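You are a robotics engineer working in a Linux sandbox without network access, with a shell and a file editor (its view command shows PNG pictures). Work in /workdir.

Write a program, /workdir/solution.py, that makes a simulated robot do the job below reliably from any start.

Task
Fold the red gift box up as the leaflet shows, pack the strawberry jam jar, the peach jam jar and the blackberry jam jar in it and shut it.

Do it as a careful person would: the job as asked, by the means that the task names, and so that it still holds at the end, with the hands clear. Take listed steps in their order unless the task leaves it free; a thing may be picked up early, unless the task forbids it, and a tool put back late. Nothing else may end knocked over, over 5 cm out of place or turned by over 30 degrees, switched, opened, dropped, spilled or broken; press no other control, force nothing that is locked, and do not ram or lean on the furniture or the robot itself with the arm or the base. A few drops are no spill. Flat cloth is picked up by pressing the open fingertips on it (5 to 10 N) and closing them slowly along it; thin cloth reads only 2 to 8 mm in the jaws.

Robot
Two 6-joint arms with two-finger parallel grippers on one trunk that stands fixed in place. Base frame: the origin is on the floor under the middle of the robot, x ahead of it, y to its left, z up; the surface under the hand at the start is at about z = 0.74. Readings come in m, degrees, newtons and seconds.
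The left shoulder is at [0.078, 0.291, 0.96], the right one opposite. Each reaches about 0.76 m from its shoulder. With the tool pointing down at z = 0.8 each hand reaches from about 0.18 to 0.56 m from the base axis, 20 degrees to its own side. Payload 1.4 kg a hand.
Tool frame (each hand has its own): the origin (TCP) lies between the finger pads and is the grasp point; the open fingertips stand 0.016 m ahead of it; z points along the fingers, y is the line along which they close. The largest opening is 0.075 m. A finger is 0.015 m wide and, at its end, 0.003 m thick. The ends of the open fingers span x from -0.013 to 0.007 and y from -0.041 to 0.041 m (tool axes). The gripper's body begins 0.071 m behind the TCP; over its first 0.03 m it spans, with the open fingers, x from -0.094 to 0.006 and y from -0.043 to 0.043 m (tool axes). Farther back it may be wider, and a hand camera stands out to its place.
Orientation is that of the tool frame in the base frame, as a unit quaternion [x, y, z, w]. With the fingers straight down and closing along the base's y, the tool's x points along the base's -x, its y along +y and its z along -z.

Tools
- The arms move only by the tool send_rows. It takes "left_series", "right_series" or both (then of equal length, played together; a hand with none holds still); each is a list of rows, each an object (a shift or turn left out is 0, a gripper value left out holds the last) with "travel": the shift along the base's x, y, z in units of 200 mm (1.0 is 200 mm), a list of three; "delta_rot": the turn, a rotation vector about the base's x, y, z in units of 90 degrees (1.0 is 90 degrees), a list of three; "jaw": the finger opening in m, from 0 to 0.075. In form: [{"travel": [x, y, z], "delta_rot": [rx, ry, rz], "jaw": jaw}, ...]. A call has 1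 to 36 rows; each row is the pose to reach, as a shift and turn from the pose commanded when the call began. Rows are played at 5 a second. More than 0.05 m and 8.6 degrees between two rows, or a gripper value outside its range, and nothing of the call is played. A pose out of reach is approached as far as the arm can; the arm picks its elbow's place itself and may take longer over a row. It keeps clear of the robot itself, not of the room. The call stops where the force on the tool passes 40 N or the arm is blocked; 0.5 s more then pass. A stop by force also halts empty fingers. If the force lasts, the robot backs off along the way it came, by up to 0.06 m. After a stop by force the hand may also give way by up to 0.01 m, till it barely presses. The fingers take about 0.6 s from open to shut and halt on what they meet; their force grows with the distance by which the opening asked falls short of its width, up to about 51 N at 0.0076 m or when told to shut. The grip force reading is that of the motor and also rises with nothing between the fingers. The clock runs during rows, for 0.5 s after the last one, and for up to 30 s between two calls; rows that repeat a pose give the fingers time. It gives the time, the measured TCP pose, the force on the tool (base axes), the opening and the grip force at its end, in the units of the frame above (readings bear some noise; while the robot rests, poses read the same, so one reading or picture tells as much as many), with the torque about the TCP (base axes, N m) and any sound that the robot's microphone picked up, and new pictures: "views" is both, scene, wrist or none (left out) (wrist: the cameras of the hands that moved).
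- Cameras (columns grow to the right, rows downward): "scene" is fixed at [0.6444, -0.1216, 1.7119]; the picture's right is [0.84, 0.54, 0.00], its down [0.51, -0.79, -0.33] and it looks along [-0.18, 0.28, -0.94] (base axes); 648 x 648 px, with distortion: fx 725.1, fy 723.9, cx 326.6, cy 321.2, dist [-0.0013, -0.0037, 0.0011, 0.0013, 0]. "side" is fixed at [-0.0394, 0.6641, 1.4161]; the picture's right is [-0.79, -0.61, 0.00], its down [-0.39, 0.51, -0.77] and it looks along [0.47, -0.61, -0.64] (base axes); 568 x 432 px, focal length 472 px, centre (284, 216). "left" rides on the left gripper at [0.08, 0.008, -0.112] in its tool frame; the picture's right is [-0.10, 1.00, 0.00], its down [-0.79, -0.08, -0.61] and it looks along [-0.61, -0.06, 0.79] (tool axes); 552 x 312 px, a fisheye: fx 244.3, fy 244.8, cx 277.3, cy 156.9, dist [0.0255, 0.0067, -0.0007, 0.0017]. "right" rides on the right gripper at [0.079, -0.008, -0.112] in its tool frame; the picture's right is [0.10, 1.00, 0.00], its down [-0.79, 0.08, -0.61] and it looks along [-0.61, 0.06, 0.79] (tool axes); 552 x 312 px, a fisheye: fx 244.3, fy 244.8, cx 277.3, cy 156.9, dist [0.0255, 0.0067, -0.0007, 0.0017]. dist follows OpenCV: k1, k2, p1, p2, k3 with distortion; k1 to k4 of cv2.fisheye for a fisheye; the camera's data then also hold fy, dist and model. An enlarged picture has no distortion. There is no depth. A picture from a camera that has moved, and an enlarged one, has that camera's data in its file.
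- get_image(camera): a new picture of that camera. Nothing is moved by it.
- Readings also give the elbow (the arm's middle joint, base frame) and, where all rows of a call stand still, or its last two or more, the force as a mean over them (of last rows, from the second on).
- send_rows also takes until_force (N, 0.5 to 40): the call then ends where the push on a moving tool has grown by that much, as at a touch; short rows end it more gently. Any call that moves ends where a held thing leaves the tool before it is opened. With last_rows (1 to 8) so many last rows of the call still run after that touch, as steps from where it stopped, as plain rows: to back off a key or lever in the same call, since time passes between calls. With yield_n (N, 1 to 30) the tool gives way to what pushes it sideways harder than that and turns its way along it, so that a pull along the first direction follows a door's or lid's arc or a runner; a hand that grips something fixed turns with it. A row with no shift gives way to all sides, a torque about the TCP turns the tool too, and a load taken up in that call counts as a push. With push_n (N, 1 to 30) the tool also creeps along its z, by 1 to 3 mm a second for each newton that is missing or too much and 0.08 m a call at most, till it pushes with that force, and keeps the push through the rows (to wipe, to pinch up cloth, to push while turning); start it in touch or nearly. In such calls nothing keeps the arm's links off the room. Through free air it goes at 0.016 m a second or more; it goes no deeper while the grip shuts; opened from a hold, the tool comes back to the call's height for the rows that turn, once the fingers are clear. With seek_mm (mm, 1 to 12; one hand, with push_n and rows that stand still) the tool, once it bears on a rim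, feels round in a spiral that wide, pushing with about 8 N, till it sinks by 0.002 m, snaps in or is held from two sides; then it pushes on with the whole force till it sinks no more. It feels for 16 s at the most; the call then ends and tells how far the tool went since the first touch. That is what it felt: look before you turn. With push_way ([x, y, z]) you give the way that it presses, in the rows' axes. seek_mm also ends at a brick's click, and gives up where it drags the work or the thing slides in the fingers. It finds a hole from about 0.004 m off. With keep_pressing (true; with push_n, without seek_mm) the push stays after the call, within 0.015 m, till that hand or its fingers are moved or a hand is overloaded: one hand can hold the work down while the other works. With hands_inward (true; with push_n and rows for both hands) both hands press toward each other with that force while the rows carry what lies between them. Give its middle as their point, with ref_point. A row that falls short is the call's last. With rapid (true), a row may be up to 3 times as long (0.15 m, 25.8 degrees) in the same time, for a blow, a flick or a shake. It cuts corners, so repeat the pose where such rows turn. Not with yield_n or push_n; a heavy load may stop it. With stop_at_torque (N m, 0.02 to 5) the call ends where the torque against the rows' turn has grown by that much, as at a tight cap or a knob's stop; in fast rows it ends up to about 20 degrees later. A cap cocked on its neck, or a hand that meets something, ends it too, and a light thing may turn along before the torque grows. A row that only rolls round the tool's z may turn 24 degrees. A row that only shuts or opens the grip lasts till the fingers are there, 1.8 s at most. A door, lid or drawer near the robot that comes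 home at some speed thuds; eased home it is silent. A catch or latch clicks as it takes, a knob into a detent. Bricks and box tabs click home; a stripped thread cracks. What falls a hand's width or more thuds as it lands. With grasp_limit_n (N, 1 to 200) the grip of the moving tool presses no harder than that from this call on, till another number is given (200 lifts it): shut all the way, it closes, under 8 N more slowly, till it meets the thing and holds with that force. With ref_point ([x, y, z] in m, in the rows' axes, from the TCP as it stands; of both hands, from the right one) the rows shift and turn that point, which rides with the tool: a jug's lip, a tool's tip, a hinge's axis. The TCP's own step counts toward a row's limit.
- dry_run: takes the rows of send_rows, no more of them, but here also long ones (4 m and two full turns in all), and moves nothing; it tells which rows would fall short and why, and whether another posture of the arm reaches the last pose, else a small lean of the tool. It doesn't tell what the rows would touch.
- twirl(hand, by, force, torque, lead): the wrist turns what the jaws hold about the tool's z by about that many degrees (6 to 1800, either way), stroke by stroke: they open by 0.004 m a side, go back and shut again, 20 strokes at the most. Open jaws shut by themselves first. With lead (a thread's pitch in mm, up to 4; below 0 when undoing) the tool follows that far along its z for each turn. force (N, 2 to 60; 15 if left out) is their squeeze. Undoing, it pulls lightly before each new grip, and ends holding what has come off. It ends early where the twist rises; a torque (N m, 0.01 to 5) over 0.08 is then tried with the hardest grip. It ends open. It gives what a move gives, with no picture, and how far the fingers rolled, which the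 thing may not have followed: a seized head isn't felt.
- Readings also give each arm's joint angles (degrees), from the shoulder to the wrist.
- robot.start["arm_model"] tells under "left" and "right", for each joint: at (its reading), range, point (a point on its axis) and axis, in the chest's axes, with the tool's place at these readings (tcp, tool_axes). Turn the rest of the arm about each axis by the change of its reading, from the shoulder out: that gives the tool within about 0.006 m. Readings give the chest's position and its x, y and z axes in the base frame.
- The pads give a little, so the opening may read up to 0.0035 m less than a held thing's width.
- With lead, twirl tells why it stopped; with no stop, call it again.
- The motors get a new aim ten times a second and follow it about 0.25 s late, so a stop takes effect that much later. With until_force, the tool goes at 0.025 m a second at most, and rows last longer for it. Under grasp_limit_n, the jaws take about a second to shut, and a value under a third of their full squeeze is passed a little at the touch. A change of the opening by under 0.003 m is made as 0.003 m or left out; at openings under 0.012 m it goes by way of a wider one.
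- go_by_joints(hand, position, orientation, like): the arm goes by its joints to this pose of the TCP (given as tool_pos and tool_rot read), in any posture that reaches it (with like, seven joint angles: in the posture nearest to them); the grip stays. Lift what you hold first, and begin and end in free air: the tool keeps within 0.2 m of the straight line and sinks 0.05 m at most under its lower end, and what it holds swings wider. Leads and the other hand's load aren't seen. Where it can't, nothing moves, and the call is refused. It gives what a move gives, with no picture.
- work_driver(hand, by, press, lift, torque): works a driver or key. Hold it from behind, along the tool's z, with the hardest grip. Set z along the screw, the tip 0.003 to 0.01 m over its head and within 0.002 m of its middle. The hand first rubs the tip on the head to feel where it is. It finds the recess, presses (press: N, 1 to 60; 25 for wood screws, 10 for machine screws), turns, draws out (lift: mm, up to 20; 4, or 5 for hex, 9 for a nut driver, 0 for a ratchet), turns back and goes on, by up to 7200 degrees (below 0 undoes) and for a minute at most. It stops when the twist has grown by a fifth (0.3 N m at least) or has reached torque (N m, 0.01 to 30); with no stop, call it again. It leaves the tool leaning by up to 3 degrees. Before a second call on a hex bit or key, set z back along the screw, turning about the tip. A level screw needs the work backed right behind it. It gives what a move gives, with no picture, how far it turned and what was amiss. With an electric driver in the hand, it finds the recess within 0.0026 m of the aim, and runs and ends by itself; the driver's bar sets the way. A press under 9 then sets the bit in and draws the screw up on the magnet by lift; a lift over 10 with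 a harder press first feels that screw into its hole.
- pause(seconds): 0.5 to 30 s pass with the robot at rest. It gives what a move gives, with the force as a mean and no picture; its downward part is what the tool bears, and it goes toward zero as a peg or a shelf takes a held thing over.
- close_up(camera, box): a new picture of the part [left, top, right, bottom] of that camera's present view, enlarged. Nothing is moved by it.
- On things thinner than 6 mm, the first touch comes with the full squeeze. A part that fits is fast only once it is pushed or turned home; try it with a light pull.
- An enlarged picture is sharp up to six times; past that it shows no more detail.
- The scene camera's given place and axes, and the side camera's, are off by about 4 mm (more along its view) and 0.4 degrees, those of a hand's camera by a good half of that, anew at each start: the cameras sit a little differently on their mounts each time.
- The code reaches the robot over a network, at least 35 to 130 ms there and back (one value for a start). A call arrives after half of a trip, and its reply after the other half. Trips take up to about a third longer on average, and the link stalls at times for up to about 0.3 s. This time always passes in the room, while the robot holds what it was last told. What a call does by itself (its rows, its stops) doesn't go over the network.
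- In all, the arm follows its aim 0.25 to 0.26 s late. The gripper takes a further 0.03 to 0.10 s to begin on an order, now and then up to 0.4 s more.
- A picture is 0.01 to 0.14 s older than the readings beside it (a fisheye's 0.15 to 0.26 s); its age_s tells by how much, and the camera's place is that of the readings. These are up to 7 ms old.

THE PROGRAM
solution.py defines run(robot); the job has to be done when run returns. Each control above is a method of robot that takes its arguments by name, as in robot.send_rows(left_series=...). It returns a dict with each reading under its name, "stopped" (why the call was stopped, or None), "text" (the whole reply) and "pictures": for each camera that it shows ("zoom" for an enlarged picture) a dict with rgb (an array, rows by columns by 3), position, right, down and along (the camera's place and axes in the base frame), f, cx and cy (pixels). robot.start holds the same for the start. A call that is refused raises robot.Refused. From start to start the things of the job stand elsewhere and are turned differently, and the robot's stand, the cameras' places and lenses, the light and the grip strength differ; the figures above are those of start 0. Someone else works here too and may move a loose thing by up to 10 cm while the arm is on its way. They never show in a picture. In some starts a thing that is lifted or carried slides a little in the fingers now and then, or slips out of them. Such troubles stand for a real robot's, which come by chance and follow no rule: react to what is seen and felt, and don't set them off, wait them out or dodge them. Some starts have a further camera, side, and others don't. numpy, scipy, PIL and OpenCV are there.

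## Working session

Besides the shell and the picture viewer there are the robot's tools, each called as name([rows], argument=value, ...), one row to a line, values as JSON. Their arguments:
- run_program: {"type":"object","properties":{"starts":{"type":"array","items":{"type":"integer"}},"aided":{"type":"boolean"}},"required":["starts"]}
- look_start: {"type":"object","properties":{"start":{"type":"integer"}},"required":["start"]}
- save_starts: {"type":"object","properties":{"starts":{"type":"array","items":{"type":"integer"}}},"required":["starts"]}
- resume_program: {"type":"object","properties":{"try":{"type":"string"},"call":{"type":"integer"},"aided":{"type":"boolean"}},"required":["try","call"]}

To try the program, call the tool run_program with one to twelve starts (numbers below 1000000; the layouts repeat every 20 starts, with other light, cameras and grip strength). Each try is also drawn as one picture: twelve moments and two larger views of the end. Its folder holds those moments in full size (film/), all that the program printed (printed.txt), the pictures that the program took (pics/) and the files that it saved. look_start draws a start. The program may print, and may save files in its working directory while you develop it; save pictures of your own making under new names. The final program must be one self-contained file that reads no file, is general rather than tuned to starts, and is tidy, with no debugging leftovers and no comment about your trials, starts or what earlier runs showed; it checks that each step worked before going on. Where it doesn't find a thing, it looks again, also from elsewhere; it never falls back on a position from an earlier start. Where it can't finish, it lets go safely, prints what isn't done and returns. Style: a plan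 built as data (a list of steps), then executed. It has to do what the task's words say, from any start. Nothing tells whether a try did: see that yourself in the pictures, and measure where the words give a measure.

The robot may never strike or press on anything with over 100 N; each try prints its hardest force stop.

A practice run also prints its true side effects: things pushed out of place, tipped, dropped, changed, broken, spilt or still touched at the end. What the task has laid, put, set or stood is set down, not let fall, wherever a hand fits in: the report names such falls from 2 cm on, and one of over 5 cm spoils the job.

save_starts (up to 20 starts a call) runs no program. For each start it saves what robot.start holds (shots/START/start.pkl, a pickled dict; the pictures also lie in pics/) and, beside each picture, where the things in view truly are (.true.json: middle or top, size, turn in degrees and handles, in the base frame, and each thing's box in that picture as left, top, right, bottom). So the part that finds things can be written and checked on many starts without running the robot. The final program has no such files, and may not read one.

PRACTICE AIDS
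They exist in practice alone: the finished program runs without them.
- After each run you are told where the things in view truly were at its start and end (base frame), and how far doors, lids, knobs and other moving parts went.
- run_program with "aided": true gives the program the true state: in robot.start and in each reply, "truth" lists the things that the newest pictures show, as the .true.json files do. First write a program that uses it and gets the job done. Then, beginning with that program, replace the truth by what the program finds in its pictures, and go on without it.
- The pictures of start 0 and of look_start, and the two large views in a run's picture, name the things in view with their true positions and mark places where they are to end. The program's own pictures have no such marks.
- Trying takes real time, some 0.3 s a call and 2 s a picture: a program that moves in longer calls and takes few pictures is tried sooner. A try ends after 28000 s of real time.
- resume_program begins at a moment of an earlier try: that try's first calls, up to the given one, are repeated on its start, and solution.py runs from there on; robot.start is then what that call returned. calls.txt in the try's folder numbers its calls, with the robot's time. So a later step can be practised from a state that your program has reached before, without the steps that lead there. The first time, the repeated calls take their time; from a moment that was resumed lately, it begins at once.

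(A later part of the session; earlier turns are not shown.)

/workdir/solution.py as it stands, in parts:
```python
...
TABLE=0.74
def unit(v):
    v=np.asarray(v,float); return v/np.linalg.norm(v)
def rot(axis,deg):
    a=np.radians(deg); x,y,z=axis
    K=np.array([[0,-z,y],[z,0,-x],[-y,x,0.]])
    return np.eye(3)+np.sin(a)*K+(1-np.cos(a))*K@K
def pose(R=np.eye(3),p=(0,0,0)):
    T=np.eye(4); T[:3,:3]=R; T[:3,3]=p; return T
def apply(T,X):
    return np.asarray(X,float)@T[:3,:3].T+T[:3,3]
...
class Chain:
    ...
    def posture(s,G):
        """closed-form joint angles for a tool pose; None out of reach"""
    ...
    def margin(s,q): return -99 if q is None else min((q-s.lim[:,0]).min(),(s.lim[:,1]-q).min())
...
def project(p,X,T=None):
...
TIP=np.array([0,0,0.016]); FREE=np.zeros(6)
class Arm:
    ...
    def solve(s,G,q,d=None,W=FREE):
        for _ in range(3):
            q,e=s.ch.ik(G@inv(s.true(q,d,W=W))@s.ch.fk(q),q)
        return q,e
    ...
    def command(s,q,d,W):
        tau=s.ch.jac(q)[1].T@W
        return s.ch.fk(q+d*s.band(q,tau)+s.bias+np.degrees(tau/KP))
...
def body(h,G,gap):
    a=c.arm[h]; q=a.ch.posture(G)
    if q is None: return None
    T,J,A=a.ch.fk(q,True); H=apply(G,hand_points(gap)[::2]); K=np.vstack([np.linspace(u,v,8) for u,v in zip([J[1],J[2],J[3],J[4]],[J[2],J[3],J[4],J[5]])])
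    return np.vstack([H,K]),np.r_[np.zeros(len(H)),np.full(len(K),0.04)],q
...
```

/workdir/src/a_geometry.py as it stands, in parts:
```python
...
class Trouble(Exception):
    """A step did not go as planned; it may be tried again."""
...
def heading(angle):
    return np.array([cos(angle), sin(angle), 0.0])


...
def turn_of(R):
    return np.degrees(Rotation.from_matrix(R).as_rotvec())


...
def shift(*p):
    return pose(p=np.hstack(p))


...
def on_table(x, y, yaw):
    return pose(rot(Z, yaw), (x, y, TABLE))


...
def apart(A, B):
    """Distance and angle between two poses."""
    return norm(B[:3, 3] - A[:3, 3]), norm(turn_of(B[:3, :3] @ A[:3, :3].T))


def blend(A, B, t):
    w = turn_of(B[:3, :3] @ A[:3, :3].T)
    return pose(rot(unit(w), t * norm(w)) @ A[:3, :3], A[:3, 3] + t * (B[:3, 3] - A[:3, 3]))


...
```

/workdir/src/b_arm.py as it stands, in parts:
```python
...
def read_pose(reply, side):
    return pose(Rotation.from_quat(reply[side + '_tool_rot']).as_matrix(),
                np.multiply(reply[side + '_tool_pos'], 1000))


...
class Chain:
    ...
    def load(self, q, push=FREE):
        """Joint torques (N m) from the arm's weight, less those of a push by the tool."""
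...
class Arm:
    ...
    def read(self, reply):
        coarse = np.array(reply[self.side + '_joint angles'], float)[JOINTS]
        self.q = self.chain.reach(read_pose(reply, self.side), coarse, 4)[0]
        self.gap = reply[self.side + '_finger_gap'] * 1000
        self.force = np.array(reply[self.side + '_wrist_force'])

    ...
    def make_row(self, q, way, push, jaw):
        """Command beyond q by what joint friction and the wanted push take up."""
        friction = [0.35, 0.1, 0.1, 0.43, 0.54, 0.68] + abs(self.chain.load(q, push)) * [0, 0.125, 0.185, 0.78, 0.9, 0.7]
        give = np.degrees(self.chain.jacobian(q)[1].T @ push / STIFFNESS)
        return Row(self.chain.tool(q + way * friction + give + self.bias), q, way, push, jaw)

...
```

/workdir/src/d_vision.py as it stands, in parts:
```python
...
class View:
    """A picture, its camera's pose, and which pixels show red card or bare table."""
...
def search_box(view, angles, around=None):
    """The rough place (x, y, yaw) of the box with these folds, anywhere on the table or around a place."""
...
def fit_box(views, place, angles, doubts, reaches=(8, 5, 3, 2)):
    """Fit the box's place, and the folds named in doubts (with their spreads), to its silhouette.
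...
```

View /tmp/m.png

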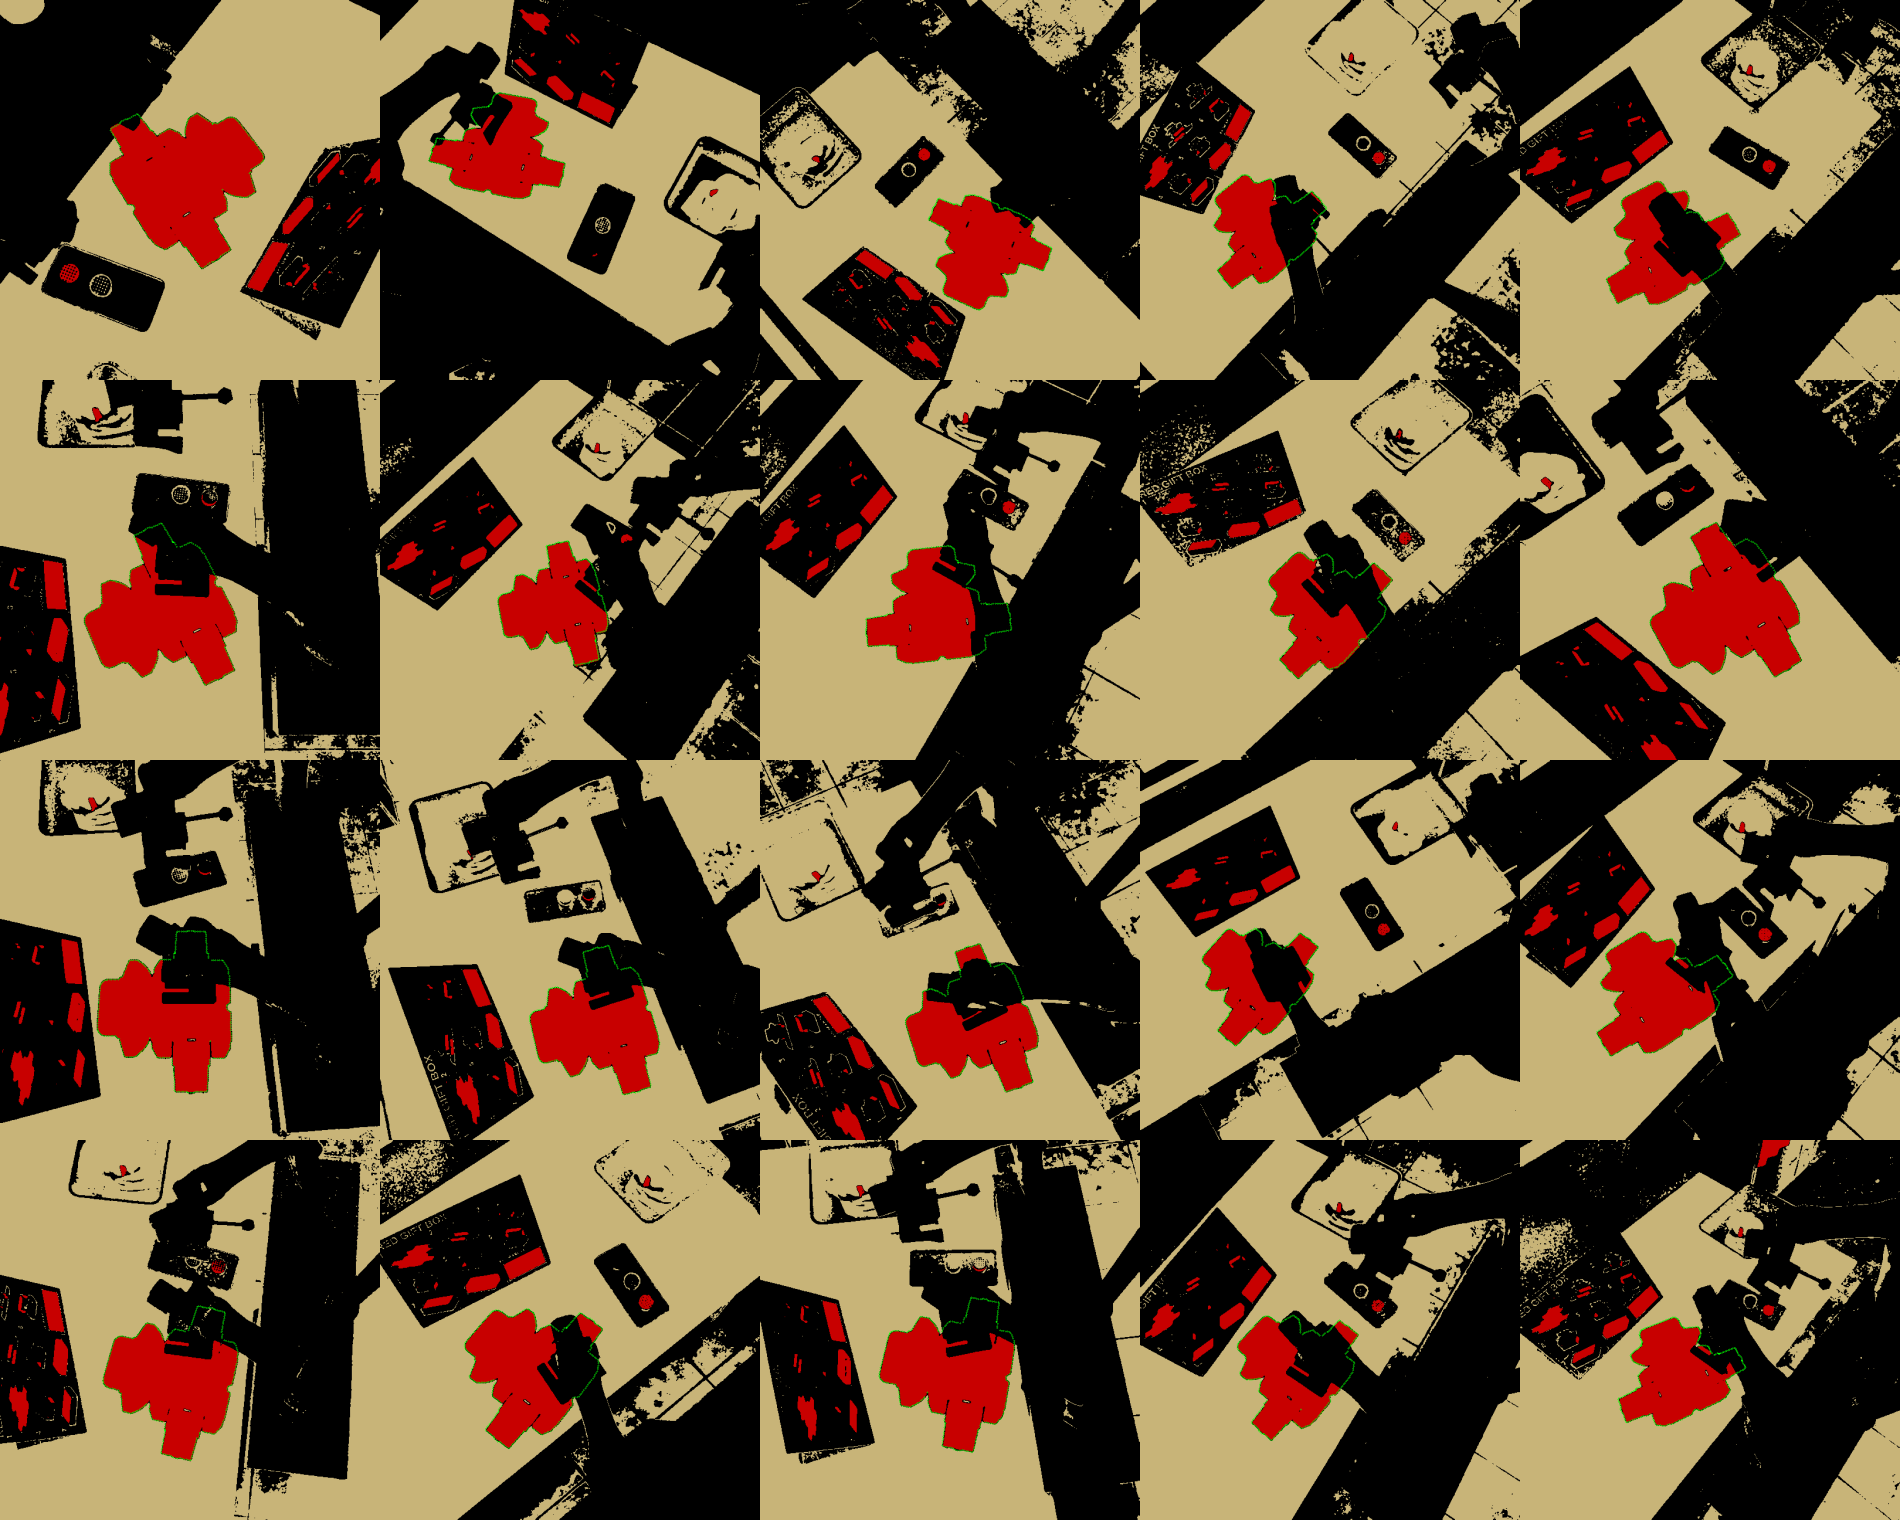

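```bash
cd /workdir/src; cat > e_rig.py <<'E'
# ---------------------------------------------------------------- moving

Aim = namedtuple('Aim', 'T push jaw', defaults=(FREE, None))


def lean(toward, tilt, camera):
    """Tool axes: the fingers point down, tilted toward a level direction; the camera's side is given."""
    x = unit([camera[0], camera[1], 0])
    return rot(np.cross(unit([toward[0], toward[1], 0]), Z), tilt) @ np.c_[x, np.cross(-Z, x), -Z]


def backed(aim, distance):
    """The same aim, drawn back along the fingers and without its push."""
    return Aim(aim.T @ shift(0, 0, -distance), FREE, aim.jaw)


def raised(aim, height):
    return Aim(shift(0, 0, height) @ aim.T, FREE, aim.jaw)


class Rig:
    """Both arms, and the calls that move them."""

    def __init__(self, robot):
        self.robot = robot
        self.arms = {side: Arm(robot.start, side) for side in HANDS}
        self.clicks = 0

    def move(self, hand, aims, speed=20, spin=5, rest=2, **options):
        """Take the tool through the aims on straight lines, by at most speed mm and spin degrees a row."""
        arm, rows = self.arms[hand], []
        last, row = Aim(arm.aim, arm.row.push, arm.row.jaw), arm.row
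        for aim in aims:
            aim = aim._replace(jaw=last.jaw if aim.jaw is None else aim.jaw)
            distance, angle = apart(last.T, aim.T)
            count = int(np.ceil(max(distance / speed, angle / spin, norm((aim.push - last.push)[:3]) / 2.5,
                                    abs(aim.jaw - last.jaw) / max(speed, 5), 0.1)))
            for t in np.arange(1, count + 1) / count:
                push = last.push + t * (aim.push - last.push)
                q = arm.solve(blend(last.T, aim.T, t), row.q, row.way, push)
                way = np.clip(row.way + (q - row.q) / 0.12, -1, 1)
                row = arm.make_row(q, way, push, last.jaw + t * (aim.jaw - last.jaw))
                rows.append(row)
            last = aim
        return self.play({hand: rows + [row] * rest}, **options)

    def swing(self, routes, jaw=None, rest=2, **options):
        """Take free arms through postures, joint by joint."""
        plans = {}
        for hand, route in routes.items():
            arm = self.arms[hand]
            arm.bias, row, plans[hand] = np.zeros(6), arm.row, []
            for goal in route:
                for q in np.linspace(row.q, goal, int(abs(goal - row.q).max() / 6.5) + 2)[1:]:
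                    way = np.clip(row.way + (q - row.q) / 0.12, -1, 1)
                    row = arm.make_row(q, way, FREE, row.jaw if jaw is None else jaw)
                    plans[hand].append(row)
        count = max(map(len, plans.values())) + rest
        return self.play({hand: rows + rows[-1:] * (count - len(rows)) for hand, rows in plans.items()}, **options)

    def grip(self, hand, jaw, force=200, rows=4):
        """Move the fingers alone; gives the opening at which they end."""
        arm = self.arms[hand]
        self.play({hand: [arm.row._replace(jaw=jaw)] * rows}, grasp_limit_n=force)
        return arm.gap

    def settle(self, hand, tolerance=0.8):
        """Nudge a free arm until it has got to where it is aimed."""
        arm = self.arms[hand]
        for _ in range(4):
            distance, angle = apart(arm.now @ shift(TIP), arm.aim @ shift(TIP))
            if distance < tolerance and angle < tolerance / 2:
                break
            row, miss = arm.row, arm.row.q - arm.q
            off = abs(miss) > 0.06
            arm.bias = np.clip(arm.bias + miss * (off & (miss * row.way > 0)), -1, 1)
            self.play({hand: [arm.make_row(row.q, np.where(off, np.sign(miss), row.way), row.push, row.jaw)] * 2})

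    def play(self, plans, views='none', **options):
        queue, commands = [], {hand: self.arms[hand].row.command for hand in plans}
        for rows in zip(*plans.values()):
            rows = dict(zip(plans, rows))
            count = int(max(max(np.divide(apart(commands[h], rows[h].command), (46, 8.2))) for h in rows)) + 1
            queue += [{h: row._replace(command=blend(commands[h], row.command, k / count)) for h, row in rows.items()}
                      for k in range(1, count + 1)]
            commands = {h: row.command for h, row in rows.items()}
        slips = 0
        while queue:
            batch = queue[:36]
            series = {hand + '_series': [self.order(hand, rows[hand]) for rows in batch] for hand in plans}
            if views != 'none' and len(queue) <= 36:
                options['views'] = views
            reply = self.robot.send_rows(**series, **options)
            for arm in self.arms.values():
                arm.read(reply)
            for hand, row in batch[-1].items():
                self.arms[hand].row = row
            self.clicks += 'click' in str(reply.get('heard'))
            stop = reply['stopped'] or next((key for key in reply if 'out of reach' in key), None)
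            if not stop:
                queue = queue[36:]
                continue
            for hand in plans:
                arm = self.arms[hand]
                arm.row = Row(read_pose(reply, hand), arm.q, np.zeros(6), FREE, arm.row.jaw)
            slips += 1
            if 'left the tool' not in stop or slips > 3:
                raise Trouble(stop)
            done = int(''.join(filter(str.isdigit, stop.split('row')[-1][:4])) or 1)
            return self.play({h: [rows[h] for rows in queue[min(done, len(batch)) - 1:]] for h in plans}, **options)
        return reply

    def order(self, hand, row):
        start = self.arms[hand].row.command
        return {'travel': list((row.command[:3, 3] - start[:3, 3]) / 200),
                'delta_rot': list(turn_of(row.command[:3, :3] @ start[:3, :3].T) / 90),
                'jaw': float(row.jaw) / 1000}


E
cd ..; cat > dev/c1.py <<'E'
import pickle
def run(robot):
    rig=Rig(robot); log={'start':robot.start,'shots':[]}
    routes={}
    for h,s in (('left',1),('right',-1)):
        a=rig.arms[h]; routes[h]=[a.chain.posture(pose(lean(X,0,(-0.6,-s*0.8)),(230,s*540,980)))]
    rig.swing(routes)
    r=robot.get_image(camera='scene'); v=View(r['pictures']['scene']); log['scene']=r
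    place=fit_box([v],search_box(v,FLAT),FLAT,{})[0]; B=on_table(*place)
    u=v.project(apply(B,np.vstack(list(RIMS.values())))); c=(u.min(0)+u.max(0))/2; w=(u.max(0)-u.min(0)).max()/2+10
    log['zoom']=robot.close_up(camera='scene',box=[int(x) for x in np.clip([*(c-w),*(c+w)],0,647)])
    u=v.project([420,-170,779])[0]; log['jars']=robot.close_up(camera='scene',box=[int(x) for x in np.clip([*(u-130),*(u+130)],0,647)])
    rng=np.random.default_rng(1); rim=apply(B,np.vstack(list(RIMS.values()))[::4]); mid=apply(B,[0,30,0])
    for h,s in (('left',1),('right',-1)):
        a=rig.arms[h]; probe=View(robot.start['pictures'][h]); cands=[]; home=a.row.q
        for k in range(300):
            p=(mid+[380,140+s*90,TABLE])/2+np.r_[rng.uniform(-90,90,2),rng.uniform(75,120)]
            R=lean(heading(rng.uniform(0,360)),rng.uniform(0,55),heading(180+rng.uniform(-100,100))); G=pose(R,p-R@TIP); q=a.chain.posture(G)
            if a.chain.margin(q)<12: continue
            P,rad=a.body(q,75); H=P[rad==0]
            if H[:,0].min()<200 or H[:,2].min()<TABLE+60 or ((P[:,0]+rad>570)&(P[:,2]<990)).any(): continue
            u=probe.project(rim,G@a.mount)
            if ((abs(u[:,0]-276)<240)&(u[:,1]>5)&(u[:,1]<200)).mean()>0.5: cands.append(q)
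        cands=np.array(cands); pick=[cands[norm(cands-cands.mean(0),axis=1).argmin()]]
        while len(pick)<10: pick.append(cands[cdist(cands*[2,2,2,1,1,.6],np.array(pick)*[2,2,2,1,1,.6]).min(1).argmax()])
        order=[pick.pop(0)]
        while pick: order.append(pick.pop(int(np.argmin([abs(q-order[-1]).max() for q in pick]))))
        for q in order:
            r=rig.swing({h:[q]},rest=3,views='wrist'); log['shots'].append((h,a.q,a.row,r))
        rig.swing({h:[home]}); print(h,len(cands),r['clock'])
    pickle.dump(log,open('log.pkl','wb'))
E
cat src/[a-e]_*.py dev/c1.py > solution.py
cat > dev/dry2.py <<'E'
import pickle,os,sys; os.chdir('/tmp')
exec(open('/workdir/solution.py').read())
for i in range(0,20,1):
    st=pickle.load(open(f'/workdir/shots/{i}/start.pkl','rb'))
    class Rb:
        start=st
        def send_rows(s,**k): return dict(st,stopped=None)
        def get_image(s,camera): return st
        def close_up(s,**k): return st
    run(Rb())
E
python3 dev/dry2.py | tr '\n' ' '
```

```text
left 158 0.0 right 47 0.0 left 143 0.0 right 29 0.0 left 151 0.0 right 51 0.0 left 159 0.0 right 42 0.0 left 155 0.0 right 35 0.0 left 149 0.0 right 56 0.0 left 162 0.0 right 45 0.0 left 111 0.0 right 49 0.0 left 149 0.0 right 38 0.0 left 125 0.0 right 70 0.0 left 137 0.0 right 56 0.0 left 118 0.0 right 44 0.0 left 129 0.0 right 49 0.0 left 145 0.0 right 23 0.0 left 165 0.0 right 40 0.0 left 147 0.0 right 41 0.0 left 137 0.0 right 44 0.0 left 97 0.0 right 51 0.0 left 163 0.0 right 40 0.0 left 166 0.0 right 43 0.0 
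```

```bash
cd /workdir; sed -i "s/(h,a.q,a.row,r)/(h,a.q,tuple(a.row),r)/" dev/c1.py; cat src/[a-e]_*.py dev/c1.py > solution.py
```

```text
(no output)
```

run_program(starts=[0,1,2,6,7,9,10,11,13,16,17,19], aided=true)

```text
start 0: the program ran to its end; ended at 88 s after 26 calls; force stops 0; side effects: none; picture: runs/066_start0/film.png
truly, at the start (base frame, m): red gift box middle [0.411, 0.134, 0.741], turned -24.0 degrees; strawberry jam jar middle [0.351, -0.158, 0.761], turned -77.0 degrees; red gift box inside top [0.413, 0.138, 0.743], turned -24.0 degrees; peach jam jar middle [0.424, -0.141, 0.761], turned -77.0 degrees; blackberry jam jar middle [0.497, -0.125, 0.761], turned -77.0 degrees; red gift box left outer wall middle [0.301, 0.183, 0.741], turned to -0.0 degrees (shut 90.0, open 0.0); red gift box left front ear middle [0.283, 0.111, 0.741], turned to -0.0 degrees (shut 90.0, open 0.0); red gift box left wall top middle [0.272, 0.197, 0.741], turned to -0.0 degrees (shut 90.0, open 0.0); red gift box left inner wall middle [0.243, 0.21, 0.741], turned to -0.0 degrees (shut 90.0, open 0.0); tasting jar tray middle [0.424, -0.141, 0.746], turned -77.0 degrees; red gift box left back ear middle [0.343, 0.246, 0.741], turned to 0.0 degrees (shut 90.0, open 0.0); red gift box front wall middle [0.38, 0.066, 0.741], turned to 0.0 degrees (shut 90.0, open 0.0); red gift box back wall middle [0.442, 0.203, 0.741], turned to -0.0 degrees (shut 90.0, open 0.0); red gift box left lid wing middle [0.381, 0.311, 0.741], turned to 0.0 degrees (shut 90.0, open 0.0); red gift box lid middle [0.472, 0.271, 0.741], turned to -0.0 degrees (shut 90.0, open 0.0); red gift box right front ear middle [0.479, 0.023, 0.741], turned to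 -0.0 degrees (shut 90.0, open 0.0)
truly, at the end (base frame, m): red gift box middle [0.411, 0.134, 0.741], turned -24.0 degrees; strawberry jam jar middle [0.351, -0.158, 0.761], turned -77.0 degrees; red gift box inside top [0.413, 0.138, 0.743], turned -24.0 degrees; peach jam jar middle [0.424, -0.141, 0.761], turned -77.0 degrees; blackberry jam jar middle [0.497, -0.125, 0.761], turned -77.0 degrees; red gift box left lid wing middle [0.381, 0.311, 0.741], turned to 0.0 degrees (shut 90.0, open 0.0); red gift box left back ear middle [0.343, 0.246, 0.741], turned to 0.0 degrees (shut 90.0, open 0.0); red gift box left inner wall middle [0.243, 0.21, 0.741], turned to -0.0 degrees (shut 90.0, open 0.0); red gift box tuck flap middle [0.501, 0.335, 0.741], turned to -0.0 degrees (shut 90.0, open 0.0); red gift box left wall top middle [0.272, 0.197, 0.741], turned to -0.0 degrees (shut 90.0, open 0.0); red gift box lid middle [0.472, 0.271, 0.741], turned to -0.0 degrees (shut 90.0, open 0.0); red gift box left outer wall middle [0.301, 0.183, 0.741], turned to -0.0 degrees (shut 90.0, open 0.0)
truly, parts that move: red gift box left outer wall turns from 90 (shut) to 0 (open) degrees: -0 at the start, -0 to -0 on the way, -0 at the end; red gift box left front ear turns from 90 (shut) to 0 (open) degrees: -0 at the start, -0 to -0 on the way, -0 at the end; red gift box left wall top turns from 90 (shut) to 0 (open) degrees: -0 at the start, -0 to -0 on the way, -0 at the end; red gift box left inner wall turns from 90 (shut) to 0 (open) degrees: -0 at the start, -0 to -0 on the way, -0 at the end; red gift box left back ear turns from 90 (shut) to 0 (open) degrees: 0 at the start, 0 to 0 on the way, 0 at the end; red gift box front wall turns from 90 (shut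) to 0 (open) degrees: 0 at the start, 0 to 0 on the way, 0 at the end; red gift box back wall turns from 90 (shut) to 0 (open) degrees: -0 at the start, -0 to -0 on the way, -0 at the end; red gift box left lid wing turns from 90 (shut) to 0 (open) degrees: 0 at the start, 0 to 0 on the way, 0 at the end
left 158 40.7
right 47 81.5

start 1: the program ran to its end; ended at 93 s after 27 calls; force stops 0; side effects: none; picture: runs/066_start1/film.png
truly, at the start (base frame, m): red gift box middle [0.367, 0.307, 0.741], turned -71.0 degrees; strawberry jam jar middle [0.284, -0.089, 0.761], turned -83.0 degrees; red gift box inside top [0.371, 0.308, 0.743], turned -71.0 degrees; peach jam jar middle [0.358, -0.079, 0.761], turned -83.0 degrees; blackberry jam jar middle [0.432, -0.069, 0.761], turned -83.0 degrees; red gift box front wall middle [0.296, 0.282, 0.741], turned to 0.0 degrees (shut 90.0, open 0.0); red gift box back wall middle [0.438, 0.332, 0.741], turned to -0.0 degrees (shut 90.0, open 0.0); red gift box left outer wall middle [0.327, 0.42, 0.741], turned to -0.0 degrees (shut 90.0, open 0.0); red gift box left front ear middle [0.261, 0.383, 0.741], turned to -0.0 degrees (shut 90.0, open 0.0); red gift box right outer wall middle [0.407, 0.194, 0.741], turned to -0.0 degrees (shut 90.0, open 0.0); red gift box right front ear middle [0.333, 0.181, 0.741], turned to -0.0 degrees (shut 90.0, open 0.0); red gift box left back ear middle [0.401, 0.433, 0.741], turned to 0.0 degrees (shut 90.0, open 0.0); red gift box right back ear middle [0.473, 0.23, 0.741], turned to 0.0 degrees (shut 90.0, open 0.0); red gift box left wall top middle [0.316, 0.45, 0.741], turned to -0.0 degrees (shut 90.0, open 0.0); red gift box right wall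 top middle [0.418, 0.163, 0.741], turned to -0.0 degrees (shut 90.0, open 0.0); red gift box lid middle [0.508, 0.357, 0.741], turned to -0.0 degrees (shut 90.0, open 0.0)
truly, at the end (base frame, m): red gift box middle [0.367, 0.307, 0.741], turned -71.0 degrees; strawberry jam jar middle [0.284, -0.089, 0.761], turned -83.0 degrees; red gift box inside top [0.371, 0.308, 0.743], turned -71.0 degrees; peach jam jar middle [0.358, -0.079, 0.761], turned -83.0 degrees; blackberry jam jar middle [0.432, -0.069, 0.761], turned -83.0 degrees; red gift box left inner wall middle [0.306, 0.48, 0.741], turned to -0.0 degrees (shut 90.0, open 0.0); red gift box left wall top middle [0.316, 0.45, 0.741], turned to -0.0 degrees (shut 90.0, open 0.0); red gift box left outer wall middle [0.327, 0.42, 0.741], turned to -0.0 degrees (shut 90.0, open 0.0); red gift box left front ear middle [0.261, 0.383, 0.741], turned to -0.0 degrees (shut 90.0, open 0.0); red gift box left back ear middle [0.401, 0.433, 0.741], turned to 0.0 degrees (shut 90.0, open 0.0); red gift box left lid wing middle [0.474, 0.451, 0.741], turned to 0.0 degrees (shut 90.0, open 0.0); red gift box front wall middle [0.296, 0.282, 0.741], turned to 0.0 degrees (shut 90.0, open 0.0); red gift box back wall middle [0.438, 0.332, 0.741], turned to -0.0 degrees (shut 90.0, open 0.0); red gift box lid middle [0.508, 0.357, 0.741], turned to -0.0 degrees (shut 90.0, open 0.0)
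truly, parts that move: red gift box front wall turns from 90 (shut) to 0 (open) degrees: 0 at the start, 0 to 0 on the way, 0 at the end; red gift box back wall turns from 90 (shut) to 0 (open) degrees: -0 at the start, -0 to -0 on the way, -0 at the end; red gift box left outer wall turns from 90 (shut) to 0 (open) degrees: -0 at the start, -0 to -0 on the way, -0 at the end; red gift box left front ear turns from 90 (shut) to 0 (open) degrees: -0 at the start, -0 to -0 on the way, -0 at the end; red gift box right outer wall turns from 90 (shut) to 0 (open) degrees: -0 at the start, -0 to -0 on the way, -0 at the end; red gift box right front ear turns from 90 (shut) to 0 (open) degrees: -0 at the start, -0 to -0 on the way, -0 at the end; red gift box left back ear turns from 90 (shut) to 0 (open) degrees: 0 at the start, 0 to 0 on the way, 0 at the end; red gift box right back ear turns from 90 (shut) to 0 (open) degrees: 0 at the start, 0 to 0 on the way, 0 at the end
left 142 45.3
right 29 85.4

start 2: the program ran to its end; ended at 88 s after 26 calls; force stops 0; side effects: none; picture: runs/066_start2/film.png
truly, at the start (base frame, m): red gift box middle [0.44, 0.172, 0.741], turned -67.0 degrees; strawberry jam jar middle [0.418, -0.182, 0.761], turned -86.0 degrees; red gift box inside top [0.444, 0.174, 0.743], turned -67.0 degrees; peach jam jar middle [0.493, -0.178, 0.761], turned -86.0 degrees; blackberry jam jar middle [0.568, -0.173, 0.761], turned -86.0 degrees; red gift box front wall middle [0.371, 0.143, 0.741], turned to 0.0 degrees (shut 90.0, open 0.0); red gift box left front ear middle [0.33, 0.243, 0.741], turned to -0.0 degrees (shut 90.0, open 0.0); red gift box right front ear middle [0.414, 0.045, 0.741], turned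 to -0.0 degrees (shut 90.0, open 0.0); red gift box left outer wall middle [0.393, 0.283, 0.741], turned to -0.0 degrees (shut 90.0, open 0.0); red gift box right outer wall middle [0.487, 0.062, 0.741], turned to -0.0 degrees (shut 90.0, open 0.0); red gift box left wall top middle [0.381, 0.313, 0.741], turned to -0.0 degrees (shut 90.0, open 0.0); red gift box right wall top middle [0.5, 0.032, 0.741], turned to -0.0 degrees (shut 90.0, open 0.0); red gift box back wall middle [0.51, 0.202, 0.741], turned to -0.0 degrees (shut 90.0, open 0.0); red gift box left inner wall middle [0.368, 0.342, 0.741], turned to -0.0 degrees (shut 90.0, open 0.0); red gift box left back ear middle [0.466, 0.3, 0.741], turned to 0.0 degrees (shut 90.0, open 0.0); red gift box right inner wall middle [0.512, 0.003, 0.741], turned to -0.0 degrees (shut 90.0, open 0.0)
truly, at the end (base frame, m): red gift box middle [0.44, 0.172, 0.741], turned -67.0 degrees; strawberry jam jar middle [0.418, -0.182, 0.761], turned -86.0 degrees; red gift box inside top [0.444, 0.174, 0.743], turned -67.0 degrees; peach jam jar middle [0.493, -0.178, 0.761], turned -86.0 degrees; blackberry jam jar middle [0.568, -0.173, 0.761], turned -86.0 degrees; red gift box left inner wall middle [0.368, 0.342, 0.741], turned to -0.0 degrees (shut 90.0, open 0.0); red gift box left wall top middle [0.381, 0.313, 0.741], turned to -0.0 degrees (shut 90.0, open 0.0); red gift box left outer wall middle [0.393, 0.283, 0.741], turned to -0.0 degrees (shut 90.0, open 0.0); red gift box left front ear middle [0.33, 0.243, 0.741], turned to -0.0 degrees (shut 90.0, open 0.0); red gift box left back ear middle [0.466, 0.3, 0.741], turned to 0.0 degrees (shut 90.0, open 0.0)
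truly, parts that move: red gift box front wall turns from 90 (shut) to 0 (open) degrees: 0 at the start, 0 to 0 on the way, 0 at the end; red gift box left front ear turns from 90 (shut) to 0 (open) degrees: -0 at the start, -0 to -0 on the way, -0 at the end; red gift box right front ear turns from 90 (shut) to 0 (open) degrees: -0 at the start, -0 to -0 on the way, -0 at the end; red gift box left outer wall turns from 90 (shut) to 0 (open) degrees: -0 at the start, -0 to -0 on the way, -0 at the end; red gift box right outer wall turns from 90 (shut) to 0 (open) degrees: -0 at the start, -0 to -0 on the way, -0 at the end; red gift box left wall top turns from 90 (shut) to 0 (open) degrees: -0 at the start, -0 to -0 on the way, -0 at the end; red gift box right wall top turns from 90 (shut) to 0 (open) degrees: -0 at the start, -0 to -0 on the way, -0 at the end; red gift box back wall turns from 90 (shut) to 0 (open) degrees: -0 at the start, -0 to -0 on the way, -0 at the end
left 151 41.5
right 51 82.9

start 6: the program ran to its end; ended at 86 s after 26 calls; force stops 0; side effects: none; picture: runs/066_start6/film.png
truly, at the start (base frame, m): red gift box middle [0.411, 0.182, 0.741], turned -36.0 degrees; strawberry jam jar middle [0.396, -0.1, 0.761], turned -83.0 degrees; red gift box inside top [0.413, 0.186, 0.743], turned -36.0 degrees; peach jam jar middle [0.47, -0.092, 0.761], turned -83.0 degrees; blackberry jam jar middle [0.545, -0.083, 0.761], turned -83.0 degrees; red gift box left front ear middle [0.28, 0.187, 0.741], turned to -0.0 degrees (shut 90.0, open 0.0); red gift box front wall middle [0.366, 0.122, 0.741], turned to 0.0 degrees (shut 90.0, open 0.0); tasting jar tray middle [0.47, -0.092, 0.746], turned -83.0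 degrees; red gift box left outer wall middle [0.314, 0.254, 0.741], turned to -0.0 degrees (shut 90.0, open 0.0); red gift box left wall top middle [0.288, 0.273, 0.741], turned to -0.0 degrees (shut 90.0, open 0.0); red gift box right front ear middle [0.453, 0.059, 0.741], turned to -0.0 degrees (shut 90.0, open 0.0); red gift box left inner wall middle [0.263, 0.292, 0.741], turned to -0.0 degrees (shut 90.0, open 0.0); red gift box left back ear middle [0.368, 0.306, 0.741], turned to 0.0 degrees (shut 90.0, open 0.0); red gift box back wall middle [0.456, 0.243, 0.741], turned to -0.0 degrees (shut 90.0, open 0.0); red gift box right outer wall middle [0.507, 0.111, 0.741], turned to -0.0 degrees (shut 90.0, open 0.0); red gift box right wall top middle [0.533, 0.092, 0.741], turned to -0.0 degrees (shut 90.0, open 0.0)
truly, at the end (base frame, m): red gift box middle [0.411, 0.182, 0.741], turned -36.0 degrees; strawberry jam jar middle [0.396, -0.1, 0.761], turned -83.0 degrees; red gift box inside top [0.413, 0.186, 0.743], turned -36.0 degrees; peach jam jar middle [0.47, -0.092, 0.761], turned -83.0 degrees; blackberry jam jar middle [0.545, -0.083, 0.761], turned -83.0 degrees; red gift box left inner wall middle [0.263, 0.292, 0.741], turned to -0.0 degrees (shut 90.0, open 0.0); red gift box left lid wing middle [0.419, 0.362, 0.741], turned to 0.0 degrees (shut 90.0, open 0.0); red gift box left back ear middle [0.368, 0.306, 0.741], turned to 0.0 degrees (shut 90.0, open 0.0); red gift box left wall top middle [0.288, 0.273, 0.741], turned to -0.0 degrees (shut 90.0, open 0.0); red gift box left outer wall middle [0.314, 0.254, 0.741], turned to -0.0 degrees (shut 90.0, open 0.0); red gift box left front ear middle [0.28, 0.187, 0.741], turned to -0.0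 degrees (shut 90.0, open 0.0); red gift box lid middle [0.5, 0.303, 0.741], turned to -0.0 degrees (shut 90.0, open 0.0); red gift box tuck flap middle [0.541, 0.359, 0.741], turned to -0.0 degrees (shut 90.0, open 0.0); red gift box back wall middle [0.456, 0.243, 0.741], turned to -0.0 degrees (shut 90.0, open 0.0)
truly, parts that move: red gift box left front ear turns from 90 (shut) to 0 (open) degrees: -0 at the start, -0 to -0 on the way, -0 at the end; red gift box front wall turns from 90 (shut) to 0 (open) degrees: 0 at the start, 0 to 0 on the way, 0 at the end; red gift box left outer wall turns from 90 (shut) to 0 (open) degrees: -0 at the start, -0 to -0 on the way, -0 at the end; red gift box left wall top turns from 90 (shut) to 0 (open) degrees: -0 at the start, -0 to -0 on the way, -0 at the end; red gift box right front ear turns from 90 (shut) to 0 (open) degrees: -0 at the start, -0 to -0 on the way, -0 at the end; red gift box left inner wall turns from 90 (shut) to 0 (open) degrees: -0 at the start, -0 to -0 on the way, -0 at the end; red gift box left back ear turns from 90 (shut) to 0 (open) degrees: 0 at the start, 0 to 0 on the way, 0 at the end; red gift box back wall turns from 90 (shut) to 0 (open) degrees: -0 at the start, -0 to -0 on the way, -0 at the end
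left 162 40.0
right 45 78.2

start 7: the program ran to its end; ended at 84 s after 26 calls; force stops 0; side effects: none; picture: runs/066_start7/film.png
truly, at the start (base frame, m): red gift box middle [0.313, 0.168, 0.741], turned -142.0 degrees; strawberry jam jar middle [0.318, -0.261, 0.761], turned -91.0 degrees; red gift box inside top [0.315, 0.165, 0.743], turned -142.0 degrees; peach jam jar middle [0.393, -0.263, 0.761], turned -91.0 degrees; blackberry jam jar middle [0.468, -0.264, 0.761], turned -91.0 degrees; tasting jar tray middle [0.393, -0.263, 0.746], turned -91.0 degrees; red gift box right back ear middle [0.273, 0.044, 0.741], turned to 0.0 degrees (shut 90.0, open 0.0); red gift box right outer wall middle [0.218, 0.095, 0.741], turned to -0.0 degrees (shut 90.0, open 0.0); red gift box right wall top middle [0.192, 0.075, 0.741], turned to -0.0 degrees (shut 90.0, open 0.0); red gift box right lid wing middle [0.325, -0.011, 0.741], turned to 0.0 degrees (shut 90.0, open 0.0); red gift box right inner wall middle [0.168, 0.056, 0.741], turned to -0.0 degrees (shut 90.0, open 0.0); red gift box back wall middle [0.359, 0.108, 0.741], turned to -0.0 degrees (shut 90.0, open 0.0); red gift box right front ear middle [0.183, 0.161, 0.741], turned to -0.0 degrees (shut 90.0, open 0.0); red gift box lid middle [0.404, 0.05, 0.741], turned to -0.0 degrees (shut 90.0, open 0.0); red gift box front wall middle [0.267, 0.227, 0.741], turned to 0.0 degrees (shut 90.0, open 0.0); red gift box tuck flap middle [0.447, -0.006, 0.741], turned to -0.0 degrees (shut 90.0, open 0.0)
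truly, at the end (base frame, m): red gift box middle [0.313, 0.168, 0.741], turned -142.0 degrees; strawberry jam jar middle [0.318, -0.261, 0.761], turned -91.0 degrees; red gift box inside top [0.315, 0.165, 0.743], turned -142.0 degrees; peach jam jar middle [0.393, -0.263, 0.761], turned -91.0 degrees; blackberry jam jar middle [0.468, -0.264, 0.761], turned -91.0 degrees; red gift box left front ear middle [0.353, 0.292, 0.741], turned to -0.0 degrees (shut 90.0, open 0.0); tasting jar tray middle [0.393, -0.263, 0.746], turned -91.0 degrees; red gift box front wall middle [0.267, 0.227, 0.741], turned to 0.0 degrees (shut 90.0, open 0.0); washing basket middle [0.6, -0.51, 0.79], turned -90.0 degrees; green t-shirt middle [0.603, -0.501, 0.776], its own corners (two of the hem, then the upper outer ends) [[0.524, -0.505, 0.745], [0.596, -0.497, 0.745], [0.652, -0.599, 0.745], [0.548, -0.424, 0.745]], the middle of its top edge [0.687, -0.524, 0.749], 20% lying open; red gift box left wall top middle [0.434, 0.261, 0.741], turned to -0.0 degrees (shut 90.0, open 0.0); red gift box left inner wall middle [0.458, 0.28, 0.741], turned to -0.0 degrees (shut 90.0, open 0.0); red gift box left outer wall middle [0.408, 0.241, 0.741], turned to -0.0 degrees (shut 90.0, open 0.0)
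truly, parts that move: red gift box right back ear turns from 90 (shut) to 0 (open) degrees: 0 at the start, 0 to 0 on the way, 0 at the end; red gift box right outer wall turns from 90 (shut) to 0 (open) degrees: -0 at the start, -0 to -0 on the way, -0 at the end; red gift box right wall top turns from 90 (shut) to 0 (open) degrees: -0 at the start, -0 to -0 on the way, -0 at the end; red gift box right lid wing turns from 90 (shut) to 0 (open) degrees: 0 at the start, 0 to 0 on the way, 0 at the end; red gift box right inner wall turns from 90 (shut) to 0 (open) degrees: -0 at the start, -0 to -0 on the way, -0 at the end; red gift box back wall turns from 90 (shut) to 0 (open) degrees: -0 at the start, -0 to -0 on the way, -0 at the end; red gift box right front ear turns from 90 (shut) to 0 (open) degrees: -0 at the start, -0 to -0 on the way, -0 at the end; red gift box lid turns from 90 (shut) to 0 (open) degrees: -0 at the start, -0 to -0 on the way, -0 at the end
left 111 36.8
right 49 76.8

start 9: the program ran to its end; ended at 85 s after 26 calls; force stops 0; side effects: none; picture: runs/066_start9/film.png
truly, at the start (base frame, m): red gift box middle [0.36, 0.082, 0.741], turned -97.0 degrees; strawberry jam jar middle [0.297, -0.247, 0.761], turned -89.0 degrees; red gift box inside top [0.364, 0.081, 0.743], turned -97.0 degrees; peach jam jar middle [0.372, -0.246, 0.761], turned -89.0 degrees; blackberry jam jar middle [0.447, -0.246, 0.761], turned -89.0 degrees; red gift box front wall middle [0.285, 0.091, 0.741], turned to 0.0 degrees (shut 90.0, open 0.0); red gift box right front ear middle [0.274, -0.016, 0.741], turned to -0.0 degrees (shut 90.0, open 0.0); tasting jar tray middle [0.372, -0.246, 0.746], turned -89.0 degrees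; red gift box right outer wall middle [0.345, -0.037, 0.741], turned to -0.0 degrees (shut 90.0, open 0.0); red gift box right wall top middle [0.341, -0.069, 0.741], turned to -0.0 degrees (shut 90.0, open 0.0); red gift box right inner wall middle [0.338, -0.101, 0.741], turned to -0.0 degrees (shut 90.0, open 0.0); red gift box left front ear middle [0.3, 0.198, 0.741], turned to -0.0 degrees (shut 90.0, open 0.0); red gift box right back ear middle [0.42, -0.034, 0.741], turned to 0.0 degrees (shut 90.0, open 0.0); red gift box back wall middle [0.435, 0.073, 0.741], turned to -0.0 degrees (shut 90.0, open 0.0); red gift box left outer wall middle [0.375, 0.201, 0.741], turned to -0.0 degrees (shut 90.0, open 0.0); red gift box left wall top middle [0.379, 0.233, 0.741], turned to -0.0 degrees (shut 90.0, open 0.0)
truly, at the end (base frame, m): red gift box middle [0.36, 0.082, 0.741], turned -97.0 degrees; strawberry jam jar middle [0.297, -0.247, 0.761], turned -89.0 degrees; red gift box inside top [0.364, 0.081, 0.743], turned -97.0 degrees; peach jam jar middle [0.372, -0.246, 0.761], turned -89.0 degrees; blackberry jam jar middle [0.447, -0.246, 0.761], turned -89.0 degrees; red gift box left inner wall middle [0.383, 0.264, 0.741], turned to -0.0 degrees (shut 90.0, open 0.0); tasting jar tray middle [0.372, -0.246, 0.746], turned -89.0 degrees; red gift box left wall top middle [0.379, 0.233, 0.741], turned to -0.0 degrees (shut 90.0, open 0.0); red gift box left front ear middle [0.3, 0.198, 0.741], turned to -0.0 degrees (shut 90.0, open 0.0); washing basket middle [0.6, -0.51, 0.79], turned -90.0 degrees; green t-shirt middle [0.603, -0.501, 0.776], its own corners (two of the hem, then the upper outer ends) [[0.524, -0.505, 0.745], [0.596, -0.497,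 0.745], [0.652, -0.599, 0.745], [0.548, -0.424, 0.745]], the middle of its top edge [0.687, -0.524, 0.749], 20% lying open; red gift box left outer wall middle [0.375, 0.201, 0.741], turned to -0.0 degrees (shut 90.0, open 0.0)
truly, parts that move: red gift box front wall turns from 90 (shut) to 0 (open) degrees: 0 at the start, 0 to 0 on the way, 0 at the end; red gift box right front ear turns from 90 (shut) to 0 (open) degrees: -0 at the start, -0 to -0 on the way, -0 at the end; red gift box right outer wall turns from 90 (shut) to 0 (open) degrees: -0 at the start, -0 to -0 on the way, -0 at the end; red gift box right wall top turns from 90 (shut) to 0 (open) degrees: -0 at the start, -0 to -0 on the way, -0 at the end; red gift box right inner wall turns from 90 (shut) to 0 (open) degrees: -0 at the start, -0 to -0 on the way, -0 at the end; red gift box left front ear turns from 90 (shut) to 0 (open) degrees: -0 at the start, -0 to -0 on the way, -0 at the end; red gift box right back ear turns from 90 (shut) to 0 (open) degrees: 0 at the start, 0 to 0 on the way, 0 at the end; red gift box back wall turns from 90 (shut) to 0 (open) degrees: -0 at the start, -0 to -0 on the way, -0 at the end
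left 125 40.1
right 70 79.9

start 10: the program ran to its end; ended at 89 s after 26 calls; force stops 0; side effects: none; picture: runs/066_start10/film.png
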